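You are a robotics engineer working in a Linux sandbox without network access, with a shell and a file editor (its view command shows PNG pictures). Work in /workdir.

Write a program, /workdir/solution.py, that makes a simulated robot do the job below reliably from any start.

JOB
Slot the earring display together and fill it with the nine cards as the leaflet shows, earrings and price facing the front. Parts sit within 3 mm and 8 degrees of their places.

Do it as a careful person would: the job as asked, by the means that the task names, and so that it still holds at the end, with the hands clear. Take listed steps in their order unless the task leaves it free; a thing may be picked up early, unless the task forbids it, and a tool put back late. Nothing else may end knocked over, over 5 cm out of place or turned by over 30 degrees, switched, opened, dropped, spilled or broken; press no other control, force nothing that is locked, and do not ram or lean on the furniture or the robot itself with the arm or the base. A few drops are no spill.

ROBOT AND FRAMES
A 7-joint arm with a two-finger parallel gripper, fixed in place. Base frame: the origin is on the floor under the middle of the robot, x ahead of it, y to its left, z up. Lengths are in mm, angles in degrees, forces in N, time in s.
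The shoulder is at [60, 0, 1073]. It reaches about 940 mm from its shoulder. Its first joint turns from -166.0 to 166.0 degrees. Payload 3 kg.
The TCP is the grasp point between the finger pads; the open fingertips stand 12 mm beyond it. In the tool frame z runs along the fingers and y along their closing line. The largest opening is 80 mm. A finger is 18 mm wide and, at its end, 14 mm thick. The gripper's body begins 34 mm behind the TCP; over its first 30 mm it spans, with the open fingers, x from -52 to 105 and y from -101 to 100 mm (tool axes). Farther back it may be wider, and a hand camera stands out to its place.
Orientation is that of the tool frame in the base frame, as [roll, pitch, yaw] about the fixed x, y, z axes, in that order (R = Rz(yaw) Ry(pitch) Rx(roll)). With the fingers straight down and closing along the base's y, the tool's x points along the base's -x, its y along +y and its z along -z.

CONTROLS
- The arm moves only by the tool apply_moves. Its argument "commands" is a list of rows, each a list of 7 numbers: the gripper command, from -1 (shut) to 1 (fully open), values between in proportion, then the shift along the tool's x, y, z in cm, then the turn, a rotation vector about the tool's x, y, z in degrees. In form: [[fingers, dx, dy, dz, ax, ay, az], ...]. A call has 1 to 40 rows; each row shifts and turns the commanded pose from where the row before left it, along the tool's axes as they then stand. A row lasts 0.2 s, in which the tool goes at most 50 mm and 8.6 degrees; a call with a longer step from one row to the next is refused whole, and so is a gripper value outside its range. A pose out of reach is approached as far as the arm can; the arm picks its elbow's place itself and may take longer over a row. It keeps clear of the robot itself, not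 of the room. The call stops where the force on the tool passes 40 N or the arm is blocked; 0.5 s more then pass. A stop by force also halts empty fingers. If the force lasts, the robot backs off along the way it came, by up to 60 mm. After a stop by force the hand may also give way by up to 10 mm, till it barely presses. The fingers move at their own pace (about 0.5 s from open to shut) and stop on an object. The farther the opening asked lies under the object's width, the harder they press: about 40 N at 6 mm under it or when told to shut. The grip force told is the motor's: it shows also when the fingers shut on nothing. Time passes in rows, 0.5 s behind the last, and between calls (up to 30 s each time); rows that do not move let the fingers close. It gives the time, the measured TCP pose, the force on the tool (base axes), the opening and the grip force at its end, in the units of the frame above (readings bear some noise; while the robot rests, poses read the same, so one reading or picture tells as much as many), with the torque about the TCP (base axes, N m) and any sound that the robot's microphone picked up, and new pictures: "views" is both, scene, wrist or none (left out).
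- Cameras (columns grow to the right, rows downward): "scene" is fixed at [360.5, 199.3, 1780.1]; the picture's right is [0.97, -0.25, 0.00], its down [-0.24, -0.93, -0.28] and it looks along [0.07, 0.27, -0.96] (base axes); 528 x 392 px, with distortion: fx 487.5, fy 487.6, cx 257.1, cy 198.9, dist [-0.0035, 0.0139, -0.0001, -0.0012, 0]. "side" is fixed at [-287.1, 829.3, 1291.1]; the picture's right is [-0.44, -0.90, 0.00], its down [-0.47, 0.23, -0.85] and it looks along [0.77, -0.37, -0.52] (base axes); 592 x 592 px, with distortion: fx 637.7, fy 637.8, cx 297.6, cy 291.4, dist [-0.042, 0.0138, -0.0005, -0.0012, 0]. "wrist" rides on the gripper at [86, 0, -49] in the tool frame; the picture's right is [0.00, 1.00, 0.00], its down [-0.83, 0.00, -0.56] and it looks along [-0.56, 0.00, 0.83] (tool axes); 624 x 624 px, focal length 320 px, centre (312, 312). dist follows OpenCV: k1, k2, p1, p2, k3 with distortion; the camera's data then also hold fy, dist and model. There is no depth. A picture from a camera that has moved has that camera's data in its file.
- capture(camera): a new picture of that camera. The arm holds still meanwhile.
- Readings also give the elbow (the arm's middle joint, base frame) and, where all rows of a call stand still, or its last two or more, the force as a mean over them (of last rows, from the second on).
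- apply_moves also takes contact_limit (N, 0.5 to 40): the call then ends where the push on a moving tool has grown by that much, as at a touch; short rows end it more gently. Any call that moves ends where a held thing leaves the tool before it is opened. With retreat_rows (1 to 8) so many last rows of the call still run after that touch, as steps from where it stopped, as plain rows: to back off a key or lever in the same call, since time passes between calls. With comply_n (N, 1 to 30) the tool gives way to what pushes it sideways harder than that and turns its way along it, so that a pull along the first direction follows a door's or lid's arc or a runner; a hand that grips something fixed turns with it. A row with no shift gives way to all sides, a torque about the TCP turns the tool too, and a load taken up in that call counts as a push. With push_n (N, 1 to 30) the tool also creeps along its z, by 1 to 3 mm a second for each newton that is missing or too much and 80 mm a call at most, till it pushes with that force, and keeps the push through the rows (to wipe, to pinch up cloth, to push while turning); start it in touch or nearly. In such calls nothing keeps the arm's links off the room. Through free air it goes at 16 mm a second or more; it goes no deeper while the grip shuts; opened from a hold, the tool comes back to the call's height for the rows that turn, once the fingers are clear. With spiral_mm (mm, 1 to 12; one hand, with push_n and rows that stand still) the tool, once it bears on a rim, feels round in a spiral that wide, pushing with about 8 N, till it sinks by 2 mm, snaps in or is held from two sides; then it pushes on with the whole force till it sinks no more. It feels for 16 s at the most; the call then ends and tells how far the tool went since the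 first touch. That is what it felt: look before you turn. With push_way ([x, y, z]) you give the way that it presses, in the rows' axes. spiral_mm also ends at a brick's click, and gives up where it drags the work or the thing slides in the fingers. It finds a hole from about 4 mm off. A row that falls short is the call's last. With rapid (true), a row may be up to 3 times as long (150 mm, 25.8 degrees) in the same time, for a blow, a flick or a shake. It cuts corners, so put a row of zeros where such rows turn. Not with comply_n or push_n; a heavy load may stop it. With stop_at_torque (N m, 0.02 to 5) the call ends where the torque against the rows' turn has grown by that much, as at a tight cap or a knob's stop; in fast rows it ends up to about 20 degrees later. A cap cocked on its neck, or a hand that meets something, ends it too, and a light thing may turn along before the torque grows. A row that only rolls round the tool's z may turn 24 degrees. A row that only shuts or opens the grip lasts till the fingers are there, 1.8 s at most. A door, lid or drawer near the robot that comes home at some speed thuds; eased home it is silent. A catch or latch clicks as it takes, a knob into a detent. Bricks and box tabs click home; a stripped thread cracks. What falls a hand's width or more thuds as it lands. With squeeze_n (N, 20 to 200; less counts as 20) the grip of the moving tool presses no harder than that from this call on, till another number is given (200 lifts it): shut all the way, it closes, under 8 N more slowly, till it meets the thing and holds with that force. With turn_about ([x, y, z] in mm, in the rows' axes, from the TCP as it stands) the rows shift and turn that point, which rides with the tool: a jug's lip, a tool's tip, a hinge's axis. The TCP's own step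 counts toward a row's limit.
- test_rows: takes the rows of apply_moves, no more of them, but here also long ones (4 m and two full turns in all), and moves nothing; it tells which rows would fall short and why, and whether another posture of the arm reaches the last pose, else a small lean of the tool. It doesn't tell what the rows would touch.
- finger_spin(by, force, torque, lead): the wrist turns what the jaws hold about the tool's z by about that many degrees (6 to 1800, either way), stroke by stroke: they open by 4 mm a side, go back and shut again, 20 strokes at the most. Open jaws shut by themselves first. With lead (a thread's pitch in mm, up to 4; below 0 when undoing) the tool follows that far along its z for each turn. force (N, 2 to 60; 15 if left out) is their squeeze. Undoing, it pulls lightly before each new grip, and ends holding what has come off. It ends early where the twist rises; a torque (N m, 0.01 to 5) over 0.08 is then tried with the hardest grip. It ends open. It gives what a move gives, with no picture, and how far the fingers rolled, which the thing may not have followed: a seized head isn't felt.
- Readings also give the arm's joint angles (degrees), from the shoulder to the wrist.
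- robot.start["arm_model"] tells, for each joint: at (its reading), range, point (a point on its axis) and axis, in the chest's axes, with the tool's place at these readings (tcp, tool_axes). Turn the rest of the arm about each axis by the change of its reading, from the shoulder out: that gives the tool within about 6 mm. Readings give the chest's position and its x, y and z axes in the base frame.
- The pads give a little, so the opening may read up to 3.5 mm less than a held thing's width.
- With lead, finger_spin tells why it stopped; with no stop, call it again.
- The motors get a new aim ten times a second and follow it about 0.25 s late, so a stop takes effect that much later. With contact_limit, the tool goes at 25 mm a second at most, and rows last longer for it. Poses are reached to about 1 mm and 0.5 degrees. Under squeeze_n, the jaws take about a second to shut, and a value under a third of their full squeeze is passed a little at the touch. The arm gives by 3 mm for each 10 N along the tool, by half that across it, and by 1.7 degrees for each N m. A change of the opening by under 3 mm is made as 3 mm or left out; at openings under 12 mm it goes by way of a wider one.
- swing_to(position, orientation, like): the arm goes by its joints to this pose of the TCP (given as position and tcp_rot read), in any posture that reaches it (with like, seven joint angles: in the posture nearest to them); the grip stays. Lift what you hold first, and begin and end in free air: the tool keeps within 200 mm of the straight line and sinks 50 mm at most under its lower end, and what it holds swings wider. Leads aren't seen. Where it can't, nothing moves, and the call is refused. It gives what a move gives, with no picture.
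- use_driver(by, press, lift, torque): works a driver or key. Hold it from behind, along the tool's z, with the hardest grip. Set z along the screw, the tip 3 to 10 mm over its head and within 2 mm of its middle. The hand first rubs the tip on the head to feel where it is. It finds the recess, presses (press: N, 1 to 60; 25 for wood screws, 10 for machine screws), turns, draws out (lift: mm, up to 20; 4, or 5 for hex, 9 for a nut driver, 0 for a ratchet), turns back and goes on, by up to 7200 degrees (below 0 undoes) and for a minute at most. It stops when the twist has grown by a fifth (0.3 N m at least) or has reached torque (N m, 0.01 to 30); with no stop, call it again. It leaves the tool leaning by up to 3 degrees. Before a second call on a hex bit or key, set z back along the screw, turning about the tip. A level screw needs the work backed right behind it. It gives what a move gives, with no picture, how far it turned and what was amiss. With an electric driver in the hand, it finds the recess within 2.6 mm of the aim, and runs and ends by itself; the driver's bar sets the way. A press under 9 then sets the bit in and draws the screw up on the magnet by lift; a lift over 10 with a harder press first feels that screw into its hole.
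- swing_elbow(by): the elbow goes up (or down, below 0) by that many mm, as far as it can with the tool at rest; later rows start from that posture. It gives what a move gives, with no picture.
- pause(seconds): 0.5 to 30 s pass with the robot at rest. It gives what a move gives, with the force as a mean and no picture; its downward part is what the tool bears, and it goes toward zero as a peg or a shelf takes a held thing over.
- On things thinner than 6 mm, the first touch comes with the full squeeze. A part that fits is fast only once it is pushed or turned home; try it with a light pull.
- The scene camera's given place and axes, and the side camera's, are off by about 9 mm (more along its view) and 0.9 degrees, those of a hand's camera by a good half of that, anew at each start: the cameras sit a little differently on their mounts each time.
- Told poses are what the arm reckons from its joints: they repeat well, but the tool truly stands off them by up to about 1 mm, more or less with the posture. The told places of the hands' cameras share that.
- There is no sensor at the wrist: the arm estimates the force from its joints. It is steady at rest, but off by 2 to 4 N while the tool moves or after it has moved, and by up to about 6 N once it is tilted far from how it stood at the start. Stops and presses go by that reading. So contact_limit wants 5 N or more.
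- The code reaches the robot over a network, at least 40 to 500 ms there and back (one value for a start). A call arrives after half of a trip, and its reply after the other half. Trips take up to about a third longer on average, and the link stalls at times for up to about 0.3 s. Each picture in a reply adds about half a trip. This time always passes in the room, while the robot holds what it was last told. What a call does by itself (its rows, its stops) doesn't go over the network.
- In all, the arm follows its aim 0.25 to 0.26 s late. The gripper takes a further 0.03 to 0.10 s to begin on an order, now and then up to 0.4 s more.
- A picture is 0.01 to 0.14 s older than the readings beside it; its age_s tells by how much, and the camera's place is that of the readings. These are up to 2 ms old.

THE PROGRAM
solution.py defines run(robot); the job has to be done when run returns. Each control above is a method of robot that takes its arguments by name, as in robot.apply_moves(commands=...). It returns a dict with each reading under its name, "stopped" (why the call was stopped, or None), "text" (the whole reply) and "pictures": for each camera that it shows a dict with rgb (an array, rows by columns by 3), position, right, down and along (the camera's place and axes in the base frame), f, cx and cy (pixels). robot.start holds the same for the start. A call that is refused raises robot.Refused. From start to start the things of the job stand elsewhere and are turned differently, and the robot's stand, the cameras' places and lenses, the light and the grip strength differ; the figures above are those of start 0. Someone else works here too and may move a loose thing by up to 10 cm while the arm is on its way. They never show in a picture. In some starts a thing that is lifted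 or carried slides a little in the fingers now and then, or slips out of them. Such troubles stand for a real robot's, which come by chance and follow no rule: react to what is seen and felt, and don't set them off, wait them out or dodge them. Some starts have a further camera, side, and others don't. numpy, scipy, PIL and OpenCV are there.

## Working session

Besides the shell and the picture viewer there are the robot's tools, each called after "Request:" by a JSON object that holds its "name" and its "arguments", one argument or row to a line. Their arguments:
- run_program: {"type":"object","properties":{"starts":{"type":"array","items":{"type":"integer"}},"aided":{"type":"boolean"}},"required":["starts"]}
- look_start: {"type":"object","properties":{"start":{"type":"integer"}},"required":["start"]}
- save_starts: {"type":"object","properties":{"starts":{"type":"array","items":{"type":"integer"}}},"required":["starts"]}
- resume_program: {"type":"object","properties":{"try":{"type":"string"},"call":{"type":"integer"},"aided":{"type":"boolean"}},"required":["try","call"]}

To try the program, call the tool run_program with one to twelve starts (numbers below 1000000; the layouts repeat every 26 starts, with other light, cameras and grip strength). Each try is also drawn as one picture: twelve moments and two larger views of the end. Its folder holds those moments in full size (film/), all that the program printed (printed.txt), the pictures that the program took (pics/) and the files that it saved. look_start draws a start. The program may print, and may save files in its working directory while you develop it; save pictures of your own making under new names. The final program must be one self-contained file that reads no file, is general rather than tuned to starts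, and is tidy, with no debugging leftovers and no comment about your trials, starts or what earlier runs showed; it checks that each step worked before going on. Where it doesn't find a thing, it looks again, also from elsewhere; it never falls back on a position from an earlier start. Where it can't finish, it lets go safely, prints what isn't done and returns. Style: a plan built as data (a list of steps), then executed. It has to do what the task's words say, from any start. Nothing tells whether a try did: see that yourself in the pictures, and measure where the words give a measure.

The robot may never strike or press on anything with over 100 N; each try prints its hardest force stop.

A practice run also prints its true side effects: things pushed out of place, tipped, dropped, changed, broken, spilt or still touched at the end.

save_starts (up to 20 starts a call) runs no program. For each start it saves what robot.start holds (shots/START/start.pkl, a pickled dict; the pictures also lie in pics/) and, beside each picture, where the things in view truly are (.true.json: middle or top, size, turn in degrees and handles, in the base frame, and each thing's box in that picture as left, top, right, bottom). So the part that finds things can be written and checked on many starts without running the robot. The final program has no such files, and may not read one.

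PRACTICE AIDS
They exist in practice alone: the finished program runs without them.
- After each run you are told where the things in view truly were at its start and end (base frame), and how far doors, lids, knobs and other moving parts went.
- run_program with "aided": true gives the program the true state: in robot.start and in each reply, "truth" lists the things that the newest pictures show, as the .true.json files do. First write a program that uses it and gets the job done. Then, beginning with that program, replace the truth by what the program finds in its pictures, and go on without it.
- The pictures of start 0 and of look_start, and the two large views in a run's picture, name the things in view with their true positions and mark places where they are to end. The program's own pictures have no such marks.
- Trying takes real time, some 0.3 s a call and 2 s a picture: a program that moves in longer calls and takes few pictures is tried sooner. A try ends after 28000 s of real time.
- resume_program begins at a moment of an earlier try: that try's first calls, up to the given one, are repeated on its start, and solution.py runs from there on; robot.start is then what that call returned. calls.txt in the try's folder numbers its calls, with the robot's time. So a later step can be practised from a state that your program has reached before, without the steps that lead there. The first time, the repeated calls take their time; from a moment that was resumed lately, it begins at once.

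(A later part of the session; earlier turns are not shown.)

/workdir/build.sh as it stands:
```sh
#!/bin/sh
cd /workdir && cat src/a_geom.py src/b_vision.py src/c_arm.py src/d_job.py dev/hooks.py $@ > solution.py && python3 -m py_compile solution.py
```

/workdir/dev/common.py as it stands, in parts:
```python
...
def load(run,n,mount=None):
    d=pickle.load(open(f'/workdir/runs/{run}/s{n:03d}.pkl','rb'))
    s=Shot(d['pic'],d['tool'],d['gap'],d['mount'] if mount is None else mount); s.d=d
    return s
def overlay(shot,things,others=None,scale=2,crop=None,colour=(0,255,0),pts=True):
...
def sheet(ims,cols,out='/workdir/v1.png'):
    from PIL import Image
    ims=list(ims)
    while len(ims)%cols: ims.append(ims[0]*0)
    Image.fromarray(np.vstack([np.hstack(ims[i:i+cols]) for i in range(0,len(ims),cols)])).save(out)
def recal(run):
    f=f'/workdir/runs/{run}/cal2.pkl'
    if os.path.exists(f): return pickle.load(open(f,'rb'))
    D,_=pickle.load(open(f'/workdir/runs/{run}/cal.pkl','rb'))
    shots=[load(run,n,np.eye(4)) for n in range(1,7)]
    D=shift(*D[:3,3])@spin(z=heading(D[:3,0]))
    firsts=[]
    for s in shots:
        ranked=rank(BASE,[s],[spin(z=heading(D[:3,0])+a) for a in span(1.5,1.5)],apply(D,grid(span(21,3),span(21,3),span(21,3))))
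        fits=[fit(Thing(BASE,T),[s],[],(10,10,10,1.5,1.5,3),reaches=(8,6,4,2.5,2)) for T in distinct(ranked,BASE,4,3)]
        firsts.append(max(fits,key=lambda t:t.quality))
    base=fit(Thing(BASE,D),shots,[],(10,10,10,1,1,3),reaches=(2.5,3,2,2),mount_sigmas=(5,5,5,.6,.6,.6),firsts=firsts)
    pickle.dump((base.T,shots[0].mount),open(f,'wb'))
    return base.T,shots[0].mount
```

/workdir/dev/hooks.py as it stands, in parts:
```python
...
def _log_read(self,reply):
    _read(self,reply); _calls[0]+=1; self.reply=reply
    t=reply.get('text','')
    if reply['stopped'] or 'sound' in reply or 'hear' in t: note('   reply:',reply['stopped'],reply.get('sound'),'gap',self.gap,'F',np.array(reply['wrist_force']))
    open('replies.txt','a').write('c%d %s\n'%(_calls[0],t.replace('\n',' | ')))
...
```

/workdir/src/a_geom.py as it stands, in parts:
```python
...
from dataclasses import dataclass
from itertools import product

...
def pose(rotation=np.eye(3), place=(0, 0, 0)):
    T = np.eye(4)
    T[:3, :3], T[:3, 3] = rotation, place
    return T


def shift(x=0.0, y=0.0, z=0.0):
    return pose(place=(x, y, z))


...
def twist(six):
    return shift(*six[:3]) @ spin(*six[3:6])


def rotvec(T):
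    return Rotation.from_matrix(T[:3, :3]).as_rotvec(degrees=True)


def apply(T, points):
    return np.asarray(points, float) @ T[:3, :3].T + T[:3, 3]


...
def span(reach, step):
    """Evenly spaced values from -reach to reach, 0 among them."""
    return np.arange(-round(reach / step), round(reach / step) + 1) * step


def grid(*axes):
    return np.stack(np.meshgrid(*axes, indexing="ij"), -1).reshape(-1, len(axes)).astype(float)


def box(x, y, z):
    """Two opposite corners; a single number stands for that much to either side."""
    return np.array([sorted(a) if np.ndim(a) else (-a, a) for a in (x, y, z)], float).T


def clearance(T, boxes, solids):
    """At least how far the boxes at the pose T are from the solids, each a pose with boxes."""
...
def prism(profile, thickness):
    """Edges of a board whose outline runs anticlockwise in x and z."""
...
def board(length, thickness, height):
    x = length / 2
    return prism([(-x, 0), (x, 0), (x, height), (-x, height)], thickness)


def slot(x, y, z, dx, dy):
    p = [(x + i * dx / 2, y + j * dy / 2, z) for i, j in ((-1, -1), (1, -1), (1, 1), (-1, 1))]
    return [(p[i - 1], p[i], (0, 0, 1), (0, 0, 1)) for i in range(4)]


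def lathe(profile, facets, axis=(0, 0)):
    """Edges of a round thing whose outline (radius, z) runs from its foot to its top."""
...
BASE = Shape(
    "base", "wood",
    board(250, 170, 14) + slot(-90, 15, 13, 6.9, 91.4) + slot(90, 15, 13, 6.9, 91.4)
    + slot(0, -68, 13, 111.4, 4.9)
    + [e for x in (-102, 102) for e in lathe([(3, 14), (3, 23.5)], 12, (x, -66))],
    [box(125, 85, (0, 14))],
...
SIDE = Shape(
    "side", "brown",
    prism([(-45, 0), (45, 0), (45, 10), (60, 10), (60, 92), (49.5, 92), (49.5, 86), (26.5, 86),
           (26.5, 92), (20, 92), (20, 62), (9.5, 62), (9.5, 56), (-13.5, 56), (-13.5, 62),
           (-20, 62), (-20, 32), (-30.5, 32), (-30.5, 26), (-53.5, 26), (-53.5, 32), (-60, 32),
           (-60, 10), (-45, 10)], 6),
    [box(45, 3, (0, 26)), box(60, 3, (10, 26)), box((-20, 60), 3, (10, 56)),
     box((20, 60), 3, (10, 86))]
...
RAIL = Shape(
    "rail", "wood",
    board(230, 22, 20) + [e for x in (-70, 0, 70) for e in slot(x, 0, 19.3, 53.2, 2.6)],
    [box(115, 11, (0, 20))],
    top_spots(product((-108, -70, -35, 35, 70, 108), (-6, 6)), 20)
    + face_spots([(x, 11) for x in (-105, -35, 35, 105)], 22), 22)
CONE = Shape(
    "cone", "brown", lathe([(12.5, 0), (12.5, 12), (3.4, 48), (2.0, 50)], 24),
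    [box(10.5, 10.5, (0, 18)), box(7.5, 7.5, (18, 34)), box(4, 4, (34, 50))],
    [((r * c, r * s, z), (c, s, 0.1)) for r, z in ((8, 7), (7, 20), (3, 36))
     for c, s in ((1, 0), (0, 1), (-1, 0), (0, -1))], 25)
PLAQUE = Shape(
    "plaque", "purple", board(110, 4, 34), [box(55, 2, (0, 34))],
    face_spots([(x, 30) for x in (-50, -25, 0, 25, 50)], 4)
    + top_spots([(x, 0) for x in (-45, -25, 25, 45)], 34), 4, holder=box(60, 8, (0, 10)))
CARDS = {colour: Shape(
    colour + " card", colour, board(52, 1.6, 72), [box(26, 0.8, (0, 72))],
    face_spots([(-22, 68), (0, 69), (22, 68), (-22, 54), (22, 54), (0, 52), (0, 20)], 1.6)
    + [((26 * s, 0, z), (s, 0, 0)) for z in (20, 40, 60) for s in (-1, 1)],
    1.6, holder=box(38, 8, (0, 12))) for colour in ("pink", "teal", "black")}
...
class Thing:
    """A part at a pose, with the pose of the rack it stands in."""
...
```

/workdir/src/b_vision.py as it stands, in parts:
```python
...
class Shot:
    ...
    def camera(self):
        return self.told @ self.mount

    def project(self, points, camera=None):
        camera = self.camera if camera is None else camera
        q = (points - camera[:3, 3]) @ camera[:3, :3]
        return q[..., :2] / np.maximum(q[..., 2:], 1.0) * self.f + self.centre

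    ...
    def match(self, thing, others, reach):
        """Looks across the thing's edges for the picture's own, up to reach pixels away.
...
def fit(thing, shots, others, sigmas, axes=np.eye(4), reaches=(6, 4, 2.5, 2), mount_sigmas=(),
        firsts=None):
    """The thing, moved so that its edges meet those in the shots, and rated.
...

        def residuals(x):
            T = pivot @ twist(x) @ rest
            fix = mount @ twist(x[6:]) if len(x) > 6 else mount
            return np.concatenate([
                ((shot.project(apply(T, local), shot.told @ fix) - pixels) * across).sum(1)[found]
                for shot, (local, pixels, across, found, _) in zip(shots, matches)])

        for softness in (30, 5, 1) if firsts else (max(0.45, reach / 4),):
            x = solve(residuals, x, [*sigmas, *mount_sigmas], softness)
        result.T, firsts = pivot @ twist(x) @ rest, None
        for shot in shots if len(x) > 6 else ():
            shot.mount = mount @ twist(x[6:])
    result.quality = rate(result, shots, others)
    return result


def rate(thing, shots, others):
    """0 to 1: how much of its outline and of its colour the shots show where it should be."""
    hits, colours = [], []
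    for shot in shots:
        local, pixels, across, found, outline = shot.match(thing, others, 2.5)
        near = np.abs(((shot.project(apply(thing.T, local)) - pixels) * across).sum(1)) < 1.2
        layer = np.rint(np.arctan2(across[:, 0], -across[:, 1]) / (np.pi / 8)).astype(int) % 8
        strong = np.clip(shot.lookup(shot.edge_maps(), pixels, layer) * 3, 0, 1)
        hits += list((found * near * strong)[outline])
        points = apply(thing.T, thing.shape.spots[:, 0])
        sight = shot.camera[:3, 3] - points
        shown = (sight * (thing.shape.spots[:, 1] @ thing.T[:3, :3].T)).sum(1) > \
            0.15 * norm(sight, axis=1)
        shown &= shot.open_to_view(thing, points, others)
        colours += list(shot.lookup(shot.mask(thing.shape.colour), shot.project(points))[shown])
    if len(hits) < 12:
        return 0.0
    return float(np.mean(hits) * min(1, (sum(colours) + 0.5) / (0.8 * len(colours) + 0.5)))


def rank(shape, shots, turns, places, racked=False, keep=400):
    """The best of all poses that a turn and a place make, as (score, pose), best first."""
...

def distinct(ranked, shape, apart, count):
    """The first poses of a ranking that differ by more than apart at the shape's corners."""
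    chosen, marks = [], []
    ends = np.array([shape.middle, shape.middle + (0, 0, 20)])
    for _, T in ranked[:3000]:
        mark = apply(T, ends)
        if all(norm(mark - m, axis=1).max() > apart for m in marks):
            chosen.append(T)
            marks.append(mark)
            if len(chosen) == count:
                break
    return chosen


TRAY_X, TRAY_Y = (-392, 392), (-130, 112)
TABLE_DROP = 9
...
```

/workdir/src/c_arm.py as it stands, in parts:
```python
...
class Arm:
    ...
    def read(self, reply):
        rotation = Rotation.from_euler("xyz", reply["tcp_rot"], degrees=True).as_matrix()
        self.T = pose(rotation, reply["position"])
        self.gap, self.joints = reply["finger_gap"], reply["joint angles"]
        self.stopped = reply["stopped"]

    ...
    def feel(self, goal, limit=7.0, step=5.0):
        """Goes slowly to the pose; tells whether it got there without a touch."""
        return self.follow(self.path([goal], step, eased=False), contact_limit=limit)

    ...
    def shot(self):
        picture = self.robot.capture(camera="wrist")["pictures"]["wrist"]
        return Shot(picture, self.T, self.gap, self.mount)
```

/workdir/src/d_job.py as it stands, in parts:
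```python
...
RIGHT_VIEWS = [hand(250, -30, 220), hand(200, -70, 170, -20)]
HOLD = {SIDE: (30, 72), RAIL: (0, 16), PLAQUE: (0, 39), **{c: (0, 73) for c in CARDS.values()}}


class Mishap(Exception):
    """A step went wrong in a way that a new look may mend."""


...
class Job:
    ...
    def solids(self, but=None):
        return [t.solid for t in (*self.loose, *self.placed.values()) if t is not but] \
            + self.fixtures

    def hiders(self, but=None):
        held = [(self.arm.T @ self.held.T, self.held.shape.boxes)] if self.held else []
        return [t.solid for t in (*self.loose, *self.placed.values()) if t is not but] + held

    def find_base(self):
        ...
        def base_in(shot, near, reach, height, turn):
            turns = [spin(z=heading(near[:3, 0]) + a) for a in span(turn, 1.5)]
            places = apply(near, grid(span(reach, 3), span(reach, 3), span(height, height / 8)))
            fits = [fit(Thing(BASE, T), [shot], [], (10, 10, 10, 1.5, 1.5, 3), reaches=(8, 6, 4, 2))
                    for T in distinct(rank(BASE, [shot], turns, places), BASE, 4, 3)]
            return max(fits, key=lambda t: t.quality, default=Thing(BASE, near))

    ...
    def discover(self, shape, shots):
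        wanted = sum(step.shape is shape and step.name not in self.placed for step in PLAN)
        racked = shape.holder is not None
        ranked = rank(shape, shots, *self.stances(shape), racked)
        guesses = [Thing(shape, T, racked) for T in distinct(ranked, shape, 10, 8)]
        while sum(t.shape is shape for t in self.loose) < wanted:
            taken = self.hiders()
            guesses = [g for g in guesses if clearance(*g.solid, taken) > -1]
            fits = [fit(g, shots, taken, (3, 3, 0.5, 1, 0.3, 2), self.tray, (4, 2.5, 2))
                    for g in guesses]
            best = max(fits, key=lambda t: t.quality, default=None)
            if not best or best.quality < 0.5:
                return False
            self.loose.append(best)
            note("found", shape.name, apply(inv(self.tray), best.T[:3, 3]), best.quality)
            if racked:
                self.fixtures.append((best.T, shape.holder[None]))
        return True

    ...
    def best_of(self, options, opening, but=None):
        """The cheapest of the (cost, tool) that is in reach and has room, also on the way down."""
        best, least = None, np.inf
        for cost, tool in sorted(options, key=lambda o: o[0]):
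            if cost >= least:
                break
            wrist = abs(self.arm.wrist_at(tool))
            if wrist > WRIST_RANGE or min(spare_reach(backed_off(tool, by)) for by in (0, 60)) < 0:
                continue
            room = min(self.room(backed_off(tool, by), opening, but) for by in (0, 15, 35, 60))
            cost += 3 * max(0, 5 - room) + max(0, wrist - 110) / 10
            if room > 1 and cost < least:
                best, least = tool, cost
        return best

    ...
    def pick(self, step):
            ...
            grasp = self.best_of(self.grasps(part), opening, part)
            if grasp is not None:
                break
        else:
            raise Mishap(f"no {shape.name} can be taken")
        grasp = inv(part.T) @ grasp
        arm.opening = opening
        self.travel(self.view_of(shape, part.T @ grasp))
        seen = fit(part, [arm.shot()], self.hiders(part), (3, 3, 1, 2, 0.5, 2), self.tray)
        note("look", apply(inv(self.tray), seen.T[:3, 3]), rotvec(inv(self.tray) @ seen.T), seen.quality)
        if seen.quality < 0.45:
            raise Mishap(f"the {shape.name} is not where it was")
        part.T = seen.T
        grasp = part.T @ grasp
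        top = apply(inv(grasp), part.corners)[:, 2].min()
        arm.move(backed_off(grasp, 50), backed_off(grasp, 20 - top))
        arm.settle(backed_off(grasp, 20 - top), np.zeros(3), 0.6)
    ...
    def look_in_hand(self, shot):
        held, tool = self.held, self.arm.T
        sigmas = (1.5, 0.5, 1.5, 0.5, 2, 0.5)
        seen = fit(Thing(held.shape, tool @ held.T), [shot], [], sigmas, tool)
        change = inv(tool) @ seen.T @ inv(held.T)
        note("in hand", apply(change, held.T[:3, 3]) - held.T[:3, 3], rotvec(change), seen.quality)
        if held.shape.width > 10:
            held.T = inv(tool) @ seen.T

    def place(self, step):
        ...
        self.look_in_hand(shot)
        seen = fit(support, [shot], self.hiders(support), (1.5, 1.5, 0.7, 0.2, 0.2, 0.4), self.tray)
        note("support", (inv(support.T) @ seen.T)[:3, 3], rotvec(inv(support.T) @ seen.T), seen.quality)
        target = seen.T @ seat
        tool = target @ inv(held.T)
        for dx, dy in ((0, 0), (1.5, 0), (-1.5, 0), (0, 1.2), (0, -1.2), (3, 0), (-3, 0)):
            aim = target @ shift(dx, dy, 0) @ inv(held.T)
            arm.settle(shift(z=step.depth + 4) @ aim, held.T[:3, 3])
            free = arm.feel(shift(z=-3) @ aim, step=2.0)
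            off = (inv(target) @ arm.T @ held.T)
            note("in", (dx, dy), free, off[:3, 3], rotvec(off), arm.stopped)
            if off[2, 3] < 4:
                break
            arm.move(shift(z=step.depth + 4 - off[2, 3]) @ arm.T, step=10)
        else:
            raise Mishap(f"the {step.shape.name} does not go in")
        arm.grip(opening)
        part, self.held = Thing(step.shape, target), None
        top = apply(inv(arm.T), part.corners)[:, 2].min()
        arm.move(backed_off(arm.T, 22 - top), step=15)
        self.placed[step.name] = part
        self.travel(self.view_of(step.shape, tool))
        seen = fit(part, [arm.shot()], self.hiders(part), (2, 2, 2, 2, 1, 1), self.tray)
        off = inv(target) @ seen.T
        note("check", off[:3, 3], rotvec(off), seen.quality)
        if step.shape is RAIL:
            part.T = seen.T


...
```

View /workdir/runs/008_start0/film.png

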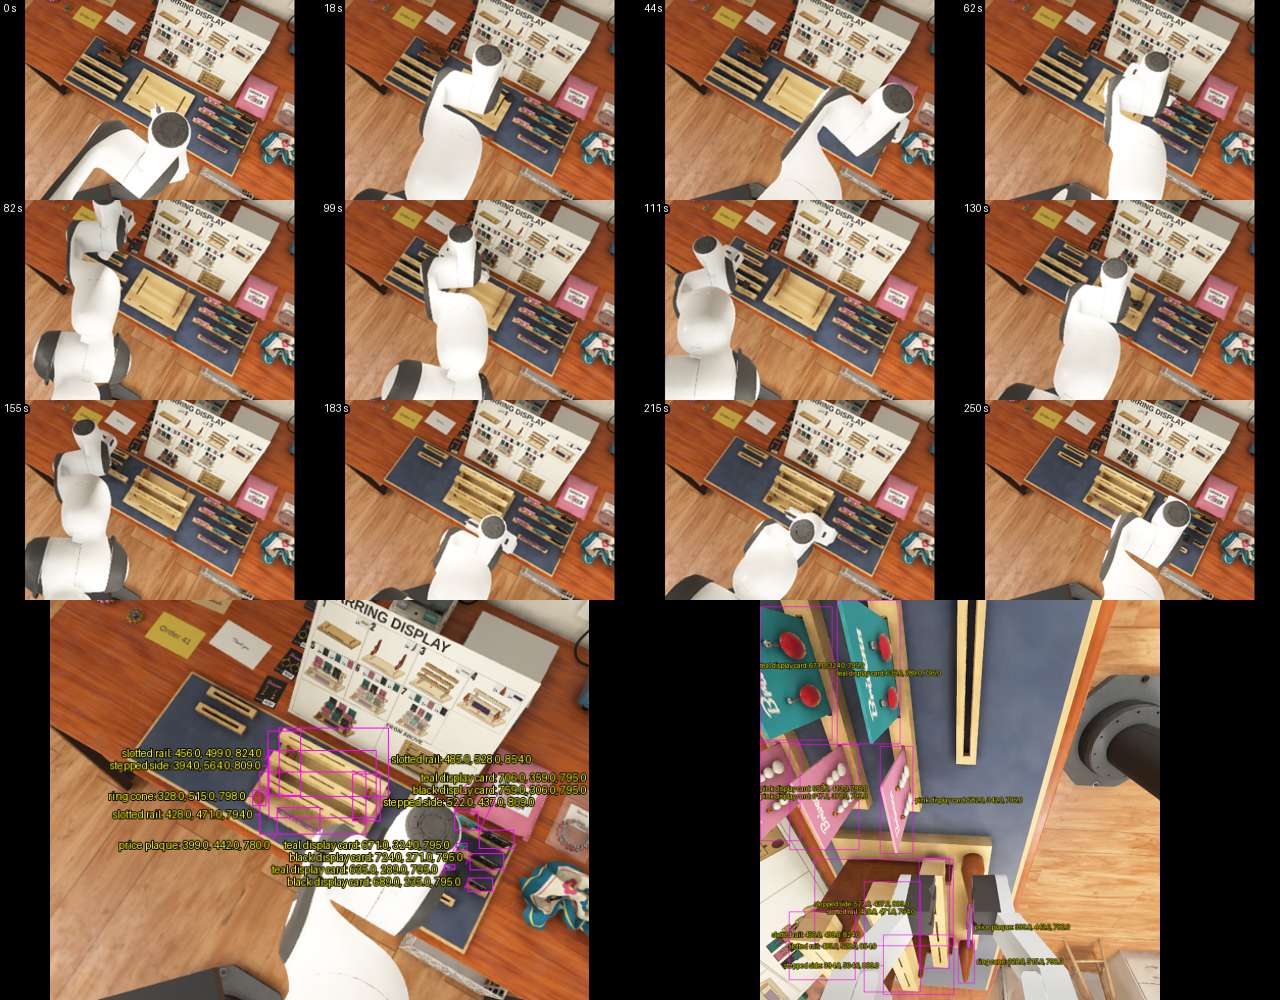

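```bash
cd /workdir && cat >> dev/common.py <<'E'
SH={s.name:s for s in (BASE,SIDE,RAIL,CONE,PLAQUE,*CARDS.values())}
def things_of(s):
    st=s.d['state']
    T=[Thing(SH[n],T,r) for n,T,r in st['loose']]+[Thing(SH[n],T) for n,T in st['placed'].values()]
    if st['held']: T.append(Thing(SH[st['held'][0]],s.tool@st['held'][1]))
    return T
def nearest(s,name,p=None):
    p=s.tool[:3,3] if p is None else p
    return min((t for t in things_of(s) if name in t.shape.name),key=lambda t:norm(t.middle-p))
E
cat > dev/v.py <<'E'
exec(open('/workdir/dev/common.py').read())
# usage: v.py run cols scale radius n:name ...
run=sys.argv[1]; cols,scale,rad=map(int,sys.argv[2:5]); ims=[]
for a in sys.argv[5:]:
    n,_,name=a.partition(':'); s=load(run,int(n)); T=things_of(s)
    if name=='-': ims.append(overlay(s,[],scale=scale)); continue
    if not name: ims.append(overlay(s,T,scale=scale)); continue
    t=things_of(s)[-1] if name=='held' else nearest(s,name)
    ims.append(overlay(s,[t],[o.solid for o in T if norm(o.T-t.T)>1e-6],scale,(t.middle,rad)))
sheet(ims,cols)
E
python3 dev/v.py 008_start0 3 2 150 33:pink 30:plaque 31:held 24:cone 25:held 10:held
```

```text
(no output)
```

View /workdir/v1.png

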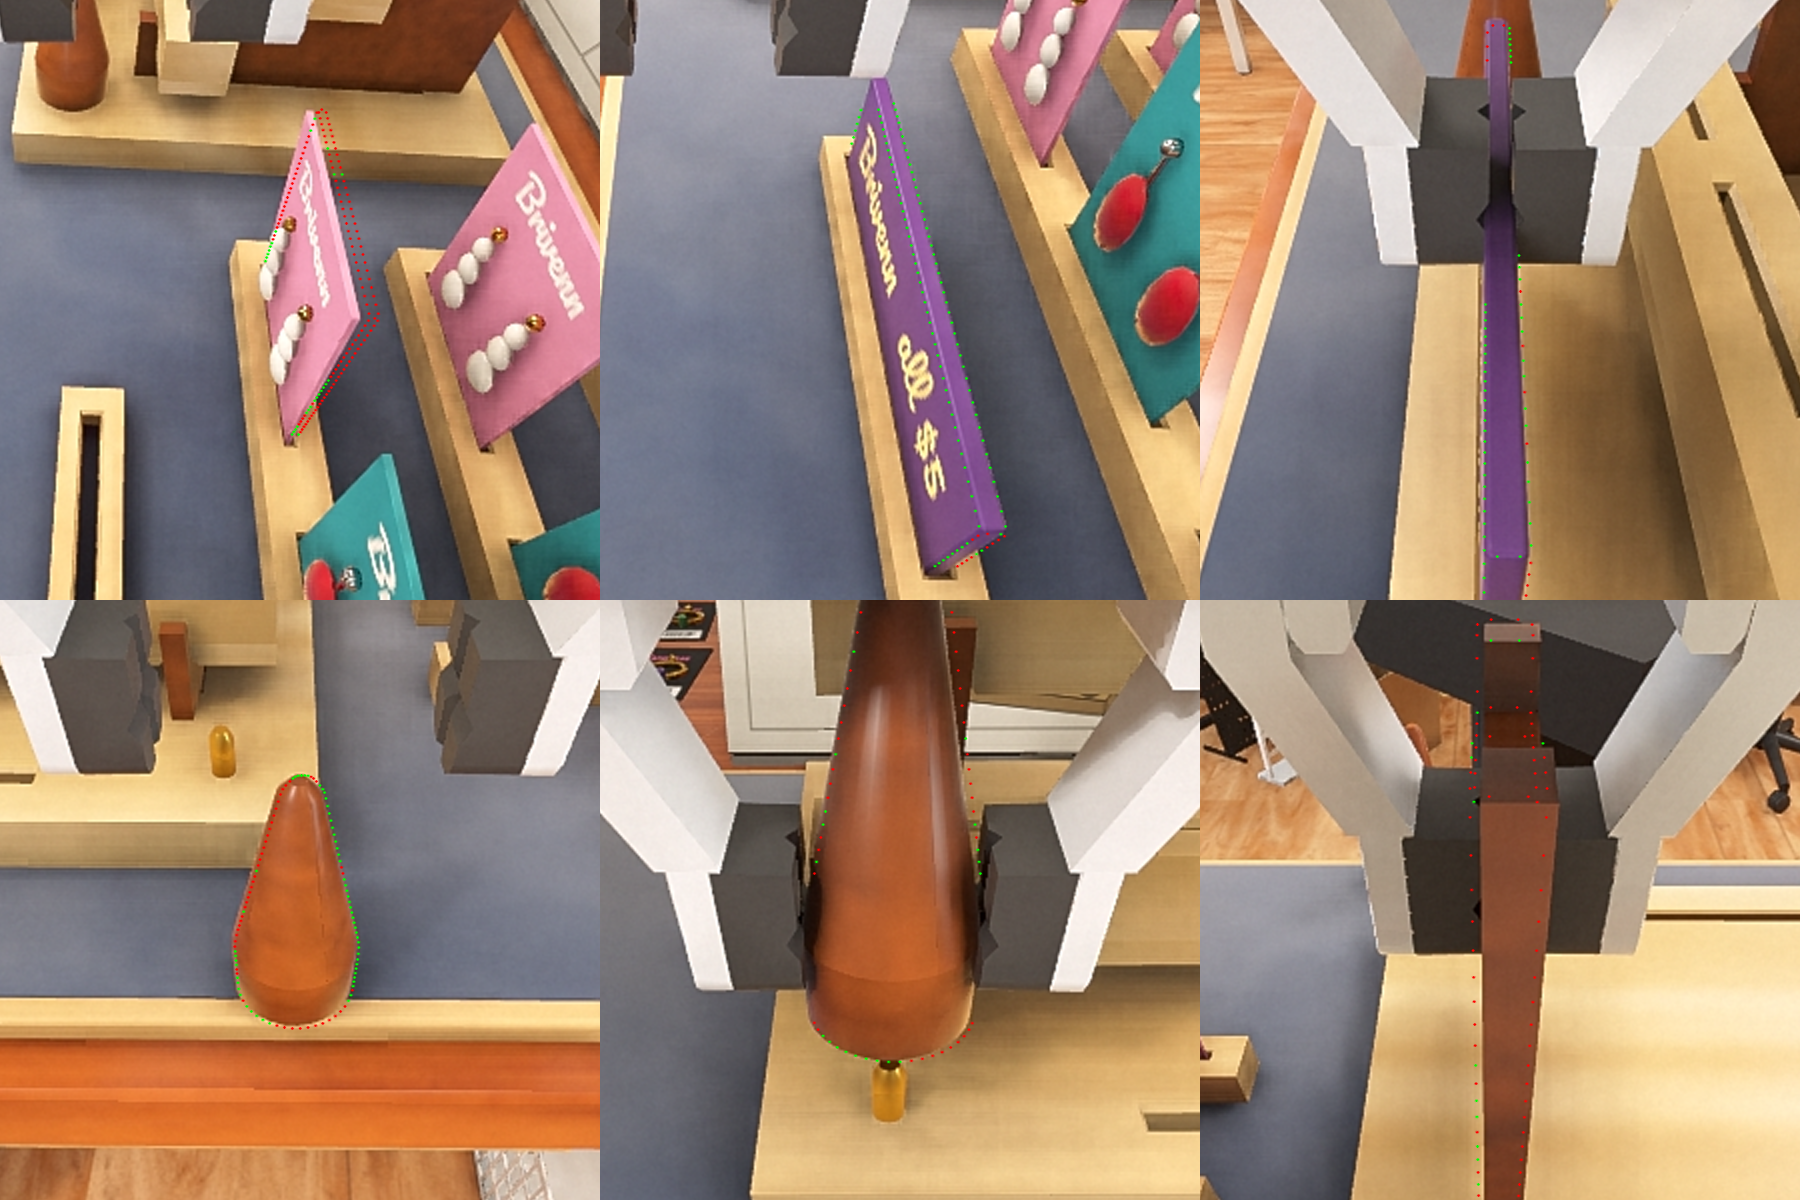

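```bash
cd /workdir && cat > dev/c6.py <<'E'
exec(open('/workdir/dev/common.py').read())
run='008_start0'
for n,z0 in ((24,0),(27,0),(26,14),(29,14)):
    s=load(run,n); t=nearest(s,'cone'); D=s.d['state']['tray']
    T=inv(D)@t.T; t=Thing(CONE,D@shift(T[0,3],T[1,3],z0))
    f=fit(t,[s],[],(3,3,.01,.01,.01,.01),D)
    local,pix,across,found,outline=s.match(f,[],3)
    p=s.project(apply(f.T,local)); ax=s.project(apply(f.T,local*(0,0,1)))
    dist=norm(apply(f.T,local)-s.camera[:3,3],axis=1)
    r=((pix-p)*across).sum(1)*np.sign(((p-s.project(apply(f.T,[0,0,14])))*across).sum(1))*dist/320
    o=[]
    for a,b in ((-1,.1),(.1,6),(6,11.9),(11.9,16),(16,24),(24,32),(32,40),(40,45),(45,47.9),(47.9,49.9),(49.9,51)):
        k=found&outline&(local[:,2]>a)&(local[:,2]<=b); o.append(np.median(r[k]) if k.any() else np.nan)
    print(n,(inv(D)@f.T)[:3,3],round(f.quality,2),np.array(o))
ims=[]
for n,name,c,r in ((24,'cone',(0,0,45),30),(24,'cone',(0,0,3),40),(30,'plaque',(55,0,28),30),(11,'side',(55,0,88),40),(11,'side',(22,0,88),40),(11,'side',(-15,0,58),40),(17,'rail',(60,0,20),40),(31,'plaque',(55,0,34),40)):
    s=load(run,n); T=things_of(s); t=nearest(s,name); oth=[o.solid for o in T if norm(o.T-t.T)>1e-6]
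    D=s.d['state']['tray']
    f=fit(t,[s],oth,(2,2,.2,.3,.1,.5),D)
    ims.append(cv2.resize(overlay(s,[f],oth,6,(apply(f.T,c),r)),(460,460)))
sheet(ims,4)
E
python3 dev/c6.py
```

```text
24 [ 118.56 -118.9     0.  ] 0.88 [-0.02  0.19  0.19  0.3   0.29  0.11  0.06  0.1   0.05 -0.35 -0.65]
27 [393.52 -39.79   0.  ] 0.93 [ 0.01  0.04  0.06  0.12  0.23  0.15 -0.   -0.04  0.09 -0.28 -0.28]
26 [-102.49  -65.9    14.  ] 0.9 [ 0.01 -0.17 -0.08  0.15  0.21  0.22  0.16  0.07 -0.02 -0.47 -0.18]
29 [101.47 -65.88  14.  ] 0.88 [-0.03 -0.47 -0.29  0.19  0.26  0.21 -0.06  0.04  0.07 -0.07 -0.34]
```

View /workdir/v1.png

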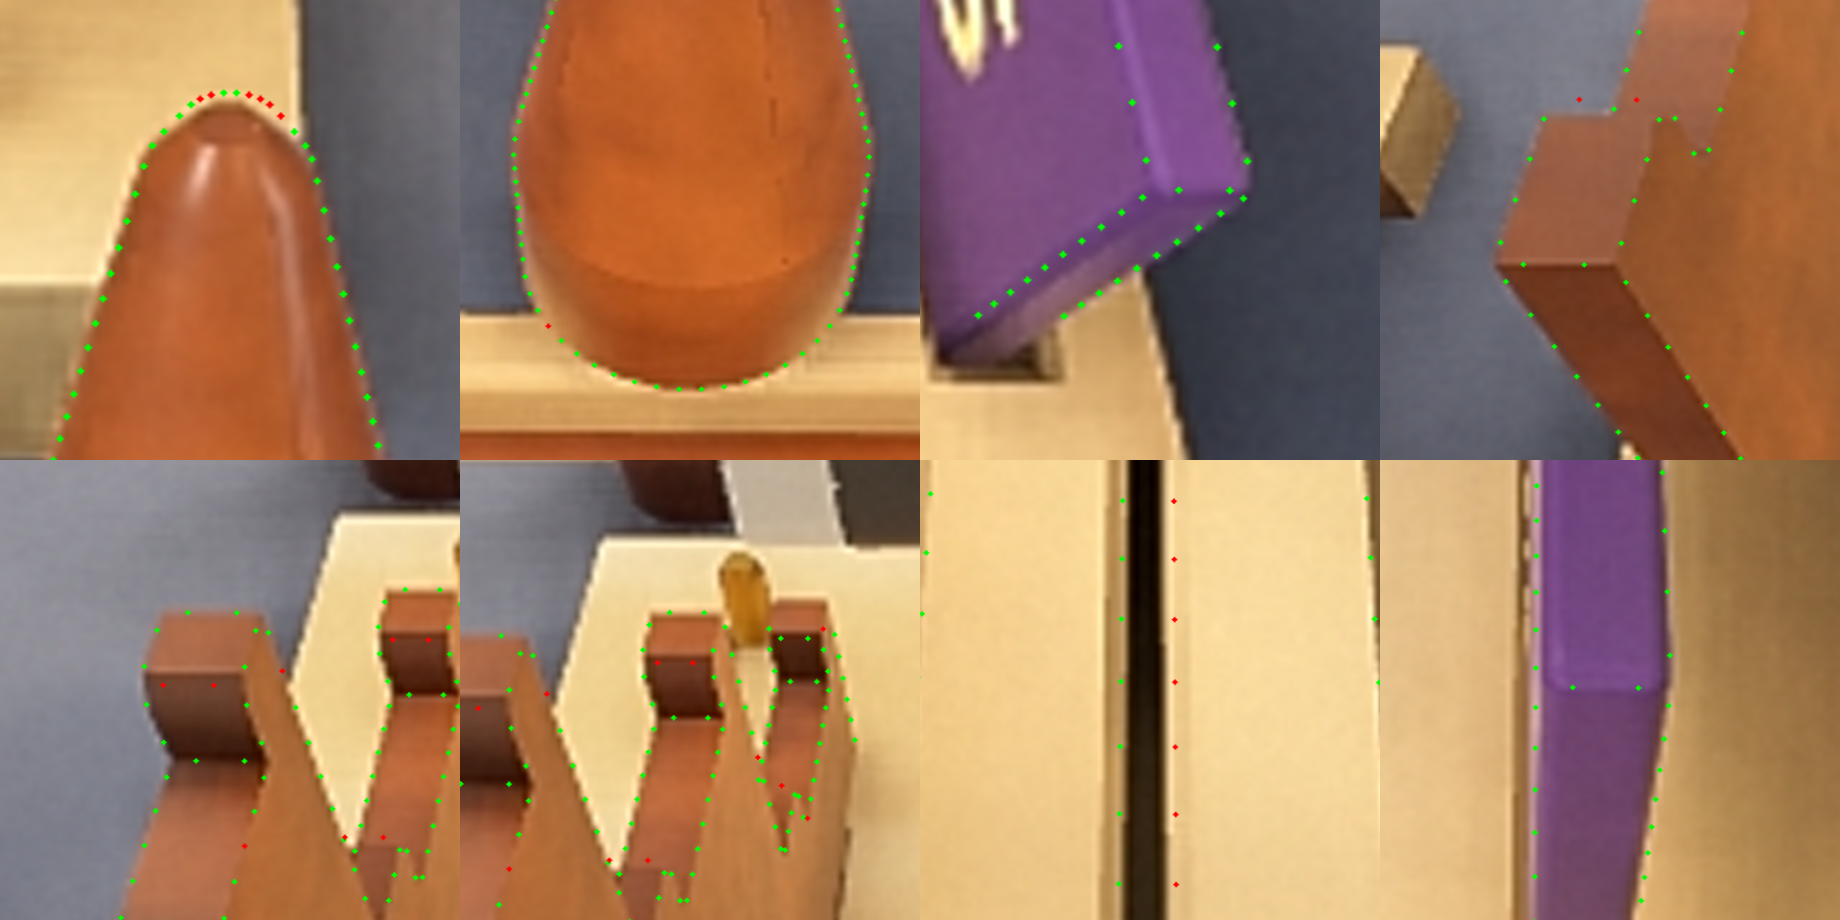

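```bash
cd /workdir && python3 - <<'E'
p='/workdir/src/a_geom.py'
s=open(p).read()
a=s.index('    prism([(-45, 0)'); b=s.index('    [box(45, 3, (0, 26))')
s=s[:a]+'''    prism([(-45, 0), (45, 0), (45, 10), (60, 10)]
          + [(x + dx, z + dz) for x, z in ((38, 92), (-2, 62), (-42, 32))
             for dx, dz in ((22, 0), (12.7, 0), (11.3, -6), (-11.3, -6), (-12.7, 0), (-18, 0))]
          + [(-60, 10), (-45, 10)], 6),
'''+s[b:]
s=s.replace("slot(x, 0, 19.3, 53.2, 2.6)","slot(x, 0, 19, 52.8, 2.0)")
s=s.replace("lathe([(12.5, 0), (12.5, 12), (3.4, 48), (2.0, 50)], 24)","lathe([(12.5, 0), (12.5, 13), (3.5, 48), (1.2, 50)], 24)")
s=s.replace("board(110, 4, 34), [box","board(109.6, 3.6, 33.8), [box")
open(p,'w').write(s)

p='/workdir/src/b_vision.py'
s=open(p).read()
s=s.replace("for softness in (30, 5, 1) if firsts else (max(0.45, reach / 4),):","for softness in (30, 5, 1) if firsts else (max(0.45, reach / 4),):")
s=s.replace('''def rate(thing, shots, others):''','''def locate(thing, shots, others, sigmas, axes, starts=24):
    """The best of many fits that start from poses scattered by sigmas about the thing's."""
    pivot = pose(axes[:3, :3], thing.middle)
    scatter = np.random.default_rng(0).normal(size=(starts, 6)) * sigmas
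    scatter *= np.linspace(0, 1, starts)[:, None]
    fits = [fit(thing, shots, others, sigmas, axes, (5, 4, 2.5, 2), firsts=[
        Thing(thing.shape, pivot @ twist(six) @ inv(pivot) @ thing.T, thing.racked)] * len(shots))
        for six in scatter]
    return max(fits, key=lambda t: t.quality - 0.02 * norm((t.middle - thing.middle) @ axes[:3, :3]
                                                           / sigmas[:3]))


def rate(thing, shots, others):''')
a=s.index('def distinct('); b=s.index('TRAY_X, TRAY_Y =')
s=s[:a]+'''def distinct(ranked, shape, apart):
    """Those poses of a ranking that lie farther than apart from all better ones."""
    marks = np.full((1, 2, 3), np.inf)
    for _, T in ranked[:5000]:
        mark = apply(T, [shape.middle, shape.middle + (0, 0, 20)])
        if norm(mark - marks, axis=2).max(1).min() > apart:
            marks = np.concatenate([marks, mark[None]])
            yield T


'''+s[b:]
open(p,'w').write(s)
p='/workdir/src/a_geom.py'
s=open(p).read()
s=s.replace("from itertools import product","from itertools import islice, product")
open(p,'w').write(s)

p='/workdir/src/d_job.py'
s=open(p).read()
s=s.replace("for T in distinct(rank(BASE, [shot], turns, places), BASE, 4, 3)]","for T in islice(distinct(rank(BASE, [shot], turns, places), BASE, 4), 3)]")
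s=s.replace('''        guesses = [Thing(shape, T, racked) for T in distinct(ranked, shape, 10, 8)]
''','''''')
s=s.replace('''            taken = self.hiders()
            guesses = [g for g in guesses if clearance(*g.solid, taken) > -1]
            fits = [fit(g, shots, taken, (3, 3, 0.5, 1, 0.3, 2), self.tray, (4, 2.5, 2))
                    for g in guesses]
''','''            free = (T for T in distinct(ranked, shape, 10)
                    if clearance(T, shape.boxes, self.solids()) > -2)
            fits = [fit(Thing(shape, T, racked), shots, self.hiders(), RESTING[shape], self.tray,
                        (4, 2.5, 2)) for T in islice(free, 6)]
''')
s=s.replace('''class Mishap''','''RESTING = {SIDE: (2, 2, 0.4, 1, 0.1, 0.5), RAIL: (3, 3, 0.4, 0.3, 0.2, 2),
           CONE: (3, 3, 0.4, 0.2, 0.2, 0.01), PLAQUE: (2, 2, 0.4, 2, 0.1, 0.5),
           **{c: (2, 2, 0.4, 2, 0.1, 0.7) for c in CARDS.values()}}


class Mishap''').replace("}}\n\n\nRESTING","}}\nRESTING")
s=s.replace("seen = fit(part, [arm.shot()], self.hiders(part), (3, 3, 1, 2, 0.5, 2), self.tray)","seen = locate(part, [arm.shot()], self.hiders(part), RESTING[shape], self.tray)")
s=s.replace("seen = fit(Thing(held.shape, tool @ held.T), [shot], [], sigmas, tool)","seen = locate(Thing(held.shape, tool @ held.T), [shot], [], sigmas, tool)")
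s=s.replace('''        if held.shape.width > 10:
            held.T = inv(tool) @ seen.T''','''        if held.shape not in CARDS.values():
            held.T = inv(tool) @ seen.T''')
s=s.replace("free = arm.feel(shift(z=-3) @ aim, step=2.0)","free = arm.feel(shift(z=-4) @ aim, 12.0, step=2.0)")
s=s.replace("seen = fit(part, [arm.shot()], self.hiders(part), (2, 2, 2, 2, 1, 1), self.tray)","seen = locate(part, [arm.shot()], self.hiders(part), (1, 1, 1.5, 1.5, 0.5, 0.5), self.tray)")
s=s.replace('''off[:3, 3], rotvec(off), arm.stopped)''','''off[:3, 3], rotvec(off))''')
open(p,'w').write(s)
p='/workdir/dev/hooks.py'
s=open(p).read()
s=s.replace("if reply['stopped'] or 'sound' in reply or 'hear' in t:","if (reply['stopped'] and 'as much as was asked' not in t) or 'sound' in t or 'hear' in t:").replace("reply.get('sound')","[x for x in t.split(' | ') if 'sound' in x or 'hear' in x]")
open(p,'w').write(s)
E
sed -i 's/distinct(ranked,BASE,4,3)/islice(distinct(ranked,BASE,4),3)/' dev/common.py
./build.sh
```

```text
(no output)
```

Request:
{"name": "run_program", "arguments": {
  "starts": [0]
}}

```text
start 0: the program ran to its end; ended at 225 s after 147 calls; force stops 0; side effects: none; picture: runs/009_start0/film.png
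truly, at the start (base frame, mm): stepped side middle [289.0, 720.0, 805.0], turned -135.0 degrees; stepped side middle [320.0, 752.0, 805.0], turned -135.0 degrees; slotted rail middle [192.0, 619.0, 769.0], turned -44.0 degrees; pink display card middle [582.0, 343.0, 795.0], turned -45.0 degrees; teal display card middle [636.0, 289.0, 795.0], turned -45.0 degrees; black display card middle [689.0, 236.0, 795.0], turned -45.0 degrees; slotted rail middle [223.0, 651.0, 769.0], turned -46.0 degrees; teal display card middle [671.0, 325.0, 795.0], turned -45.0 degrees; black display card middle [725.0, 271.0, 795.0], turned -45.0 degrees; pink display card middle [618.0, 378.0, 795.0], turned -45.0 degrees; slotted rail middle [255.0, 682.0, 769.0], turned -45.0 degrees; black display card middle [760.0, 307.0, 795.0], turned -45.0 degrees; pink display card middle [653.0, 414.0, 795.0], turned -45.0 degrees; teal display card middle [707.0, 360.0, 795.0], turned -45.0 degrees; price plaque middle [603.0, 257.0, 776.0], turned -45.0 degrees; ring cone middle [448.0, 322.0, 784.0], turned 126.0 degrees
truly, at the end (base frame, mm): stepped side middle [522.0, 437.0, 809.0], turned -45.0 degrees; stepped side middle [395.0, 565.0, 809.0], turned -45.0 degrees; slotted rail middle [428.0, 471.0, 794.0], turned -45.0 degrees; pink display card middle [582.0, 342.0, 795.0], turned -45.0 degrees; teal display card middle [635.0, 289.0, 795.0], turned -45.0 degrees; black display card middle [689.0, 235.0, 795.0], turned -45.0 degrees; slotted rail middle [457.0, 500.0, 824.0], turned -45.0 degrees; teal display card middle [671.0, 324.0, 795.0], turned -45.0 degrees; black display card middle [724.0, 271.0, 795.0], turned -45.0 degrees; pink display card middle [617.0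, 378.0, 795.0], turned -45.0 degrees; slotted rail middle [485.0, 528.0, 854.0], turned -45.0 degrees; black display card middle [760.0, 306.0, 795.0], turned -45.0 degrees; pink display card middle [653.0, 413.0, 795.0], turned -45.0 degrees; teal display card middle [706.0, 360.0, 795.0], turned -45.0 degrees; price plaque middle [603.0, 257.0, 776.0], turned -45.0 degrees; ring cone middle [329.0, 516.0, 798.0], turned 125.0 degrees
plaque: no plaque can be taken
```

```bash
cd /workdir; grep -v found runs/009_start0/log.txt | cut -d']' -f2 | paste -sd' ' | sed 's/ == /\n/g' | cut -c1-420
```

```text
 base (447.3 490.4 758.8) (0.0 -0.1 -45.1) 1.00 (2.5 -0.1 6.4) 
right side  look (-275.0 49.1 0.2) (0.0 -0.0 -0.1) 0.92  grip 6.00 (-0.1 -0.0 0.6)  in hand (0.8 -0.1 0.3) (-0.2 0.0 0.1) 0.96  support (0.1 0.5 -0.1) (0.0 0.0 -0.0) 1.00  in (0.0 0.0) True (-0.2 -0.2 0.1) (-0.0 0.0 0.1)  check (-0.5 0.5 -0.4) (0.1 -0.1 0.0) 0.93 
left side  look (-275.4 94.6 0.0) (0.1 -0.0 0.0) 0.83  grip 6.00 (0.3 0.0 0.3)  in hand (0.9 -0.4 0.1) (-0.2 0.1 -0.1) 0.95  support (-0.3 -0.3 -0.2) (-0.1 0.0 -0.0) 0.99  in (0.0 0.0) True (0.3 -0.0 0.2) (-0.0 -0.0 0.1)  check (0.2 0.2 0.2) (0.0 -0.1 -0.1) 0.89 
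front rail  look (-271.6 -90.7 0.4) (-0.2 -0.2 1.0) 1.00  grip 21.40 (0.2 0.3 -0.1)  in hand (-0.2 0.4 0.2) (0.2 -0.2 -0.2) 0.85  support (-0.4 0.1 -0.0) (0.1 -0.0 -0.0) 1.00  in (0.0 0.0) True (0.2 0.4 0.2) (-0.0 0.1 -0.0)  check (0.0 0.1 0.1) (0.2 -0.0 -0.1) 0.99 
middle rail  look (-271.1 -45.9 0.4) (-0.0 -0.1 -1.0) 1.00  grip 21.60 (-0.8 0.1 -0.4)  in hand (0.2 0.4 0.5) (0.1 -0.1 -0.2) 1.00  support (-0.1 0.1 0.1) (0.1 -0.0 -0.0) 0.99  in (0.0 0.0) True (0.4 0.3 0.1) (0.0 -0.0 0.0)  check (-0.2 0.6 0.0) (0.1 -0.1 -0.0) 0.93 
top rail  look (-271.8 -1.0 0.3) (0.1 -0.2 -0.0) 1.00  grip 21.40 (1.0 0.1 -0.4)  in hand (-0.1 0.4 0.5) (0.1 -0.1 -0.3) 0.96  support (-0.4 -0.0 -0.3) (0.0 -0.0 -0.0) 0.96  in (0.0 0.0) True (0.0 0.5 0.0) (0.0 -0.0 0.1)  check (-0.1 0.1 0.2) (0.2 -0.0 -0.0) 0.90 
left cone  look (119.0 -118.7 -0.4) (0.1 0.1 0.0) 0.99  grip 23.80 (-0.4 0.7 0.1)  in hand (-0.3 0.6 -0.5) (0.1 0.1 0.0) 0.96  support (-0.1 -0.2 0.3) (-0.0 0.0 0.0) 1.00  in (0.0 0.0) True (0.3 0.6 -0.0) (-0.0 -0.0 -0.2)  check (0.3 0.3 0.3) (-0.0 -0.1 -0.0) 0.93 
right cone  look (393.5 -38.2 -0.6) (0.1 0.0 -0.0) 0.92  grip 23.90 (-0.1 0.1 -0.3)  in hand (-0.3 0.5 -0.4) (-0.4 -0.3 0.2) 0.98  support (0.1 0.3 0.0) (-0.0 0.0 -0.0) 0.96  in (0.0 0.0) True (-0.2 1.1 -0.4) (0.1 0.2 0.0)  check (-0.8 0.6 -0.2) (0.2 0.2 -0.0) 0.95 
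plaque
```

```bash
cd /workdir && grep found runs/009_start0/log.txt | tail -13 | cut -d']' -f2 | paste -sd' '; cat > dev/c7.py <<'E'
exec(open('/workdir/dev/common.py').read())
s=load('009_start0',8); D=s.d['state']['tray']
r=rank(PLAQUE,[s],[pose(D[:3,:3])],apply(D,grid(span(480,2.5),span(160,2.5),[0])),True)
print(len(r),[(round(a,2),(inv(D)@T)[:2,3]) for a,T in r[:4]])
t=Thing(PLAQUE,D@shift(275,-55,0),True)
f=locate(t,[s],[],(2,2,.4,2,.1,.5),D); print((inv(D)@f.T)[:3,3],f.quality)
sheet([overlay(s,[f],[],6,(f.middle,80))[300:660]],1)
E
python3 dev/c7.py
```

```text
 found rail (-271.7 -0.7 0.3) 0.98  found pink card (199.5 45.3 0.1) 1.00  found pink card (199.5 95.2 0.0) 0.99  found pink card (199.6 -4.6 0.1) 0.98  found teal card (275.2 -4.5 0.0) 1.00  found teal card (275.2 45.6 0.0) 0.99  found teal card (275.2 95.0 -0.1) 0.98  found black card (350.8 45.8 0.0) 0.99  found black card (351.3 96.7 -0.1) 0.92  found black card (350.5 -4.3 -0.1) 0.91  found plaque (285.6 -54.7 -0.0) 0.69  found cone (394.4 -39.3 -0.1) 0.88  found cone (118.9 -118.4 -0.1) 0.85
74 [(np.float64(0.72), array([275. , -52.5])), (np.float64(0.72), array([275., -55.])), (np.float64(0.66), array([277.5, -52.5])), (np.float64(0.66), array([272.5, -55. ]))]
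[275.22 -54.89  -0.02] 0.9349119663238525
```

```bash
cd /workdir && python3 - <<'E'
p='/workdir/src/d_job.py'
s=open(p).read()
s=s.replace('''            fits = [fit(Thing(shape, T, racked), shots, self.hiders(), RESTING[shape], self.tray,
                        (4, 2.5, 2)) for T in islice(free, 6)]
''','''            fits = [locate(Thing(shape, T, racked), shots, self.hiders(), RESTING[shape],
                           self.tray, 8) for T in islice(free, 4)]
''')
s=s.replace("PLAQUE: (0, 39)","PLAQUE: (0, 40)").replace("if room > 1 and","if room > 0.5 and")
s=s.replace("shift(z=-4) @ aim, 12.0","shift(z=-3) @ aim, 12.0")
open(p,'w').write(s)
E
cat > lg.sh <<'E'
#!/bin/sh
grep -v found /workdir/runs/$1/log.txt | cut -d']' -f2 | paste -sd' ' | sed 's/ == /\n/g' | cut -c1-${2:-420}
E
chmod +x lg.sh; ./build.sh
```

```text
(no output)
```

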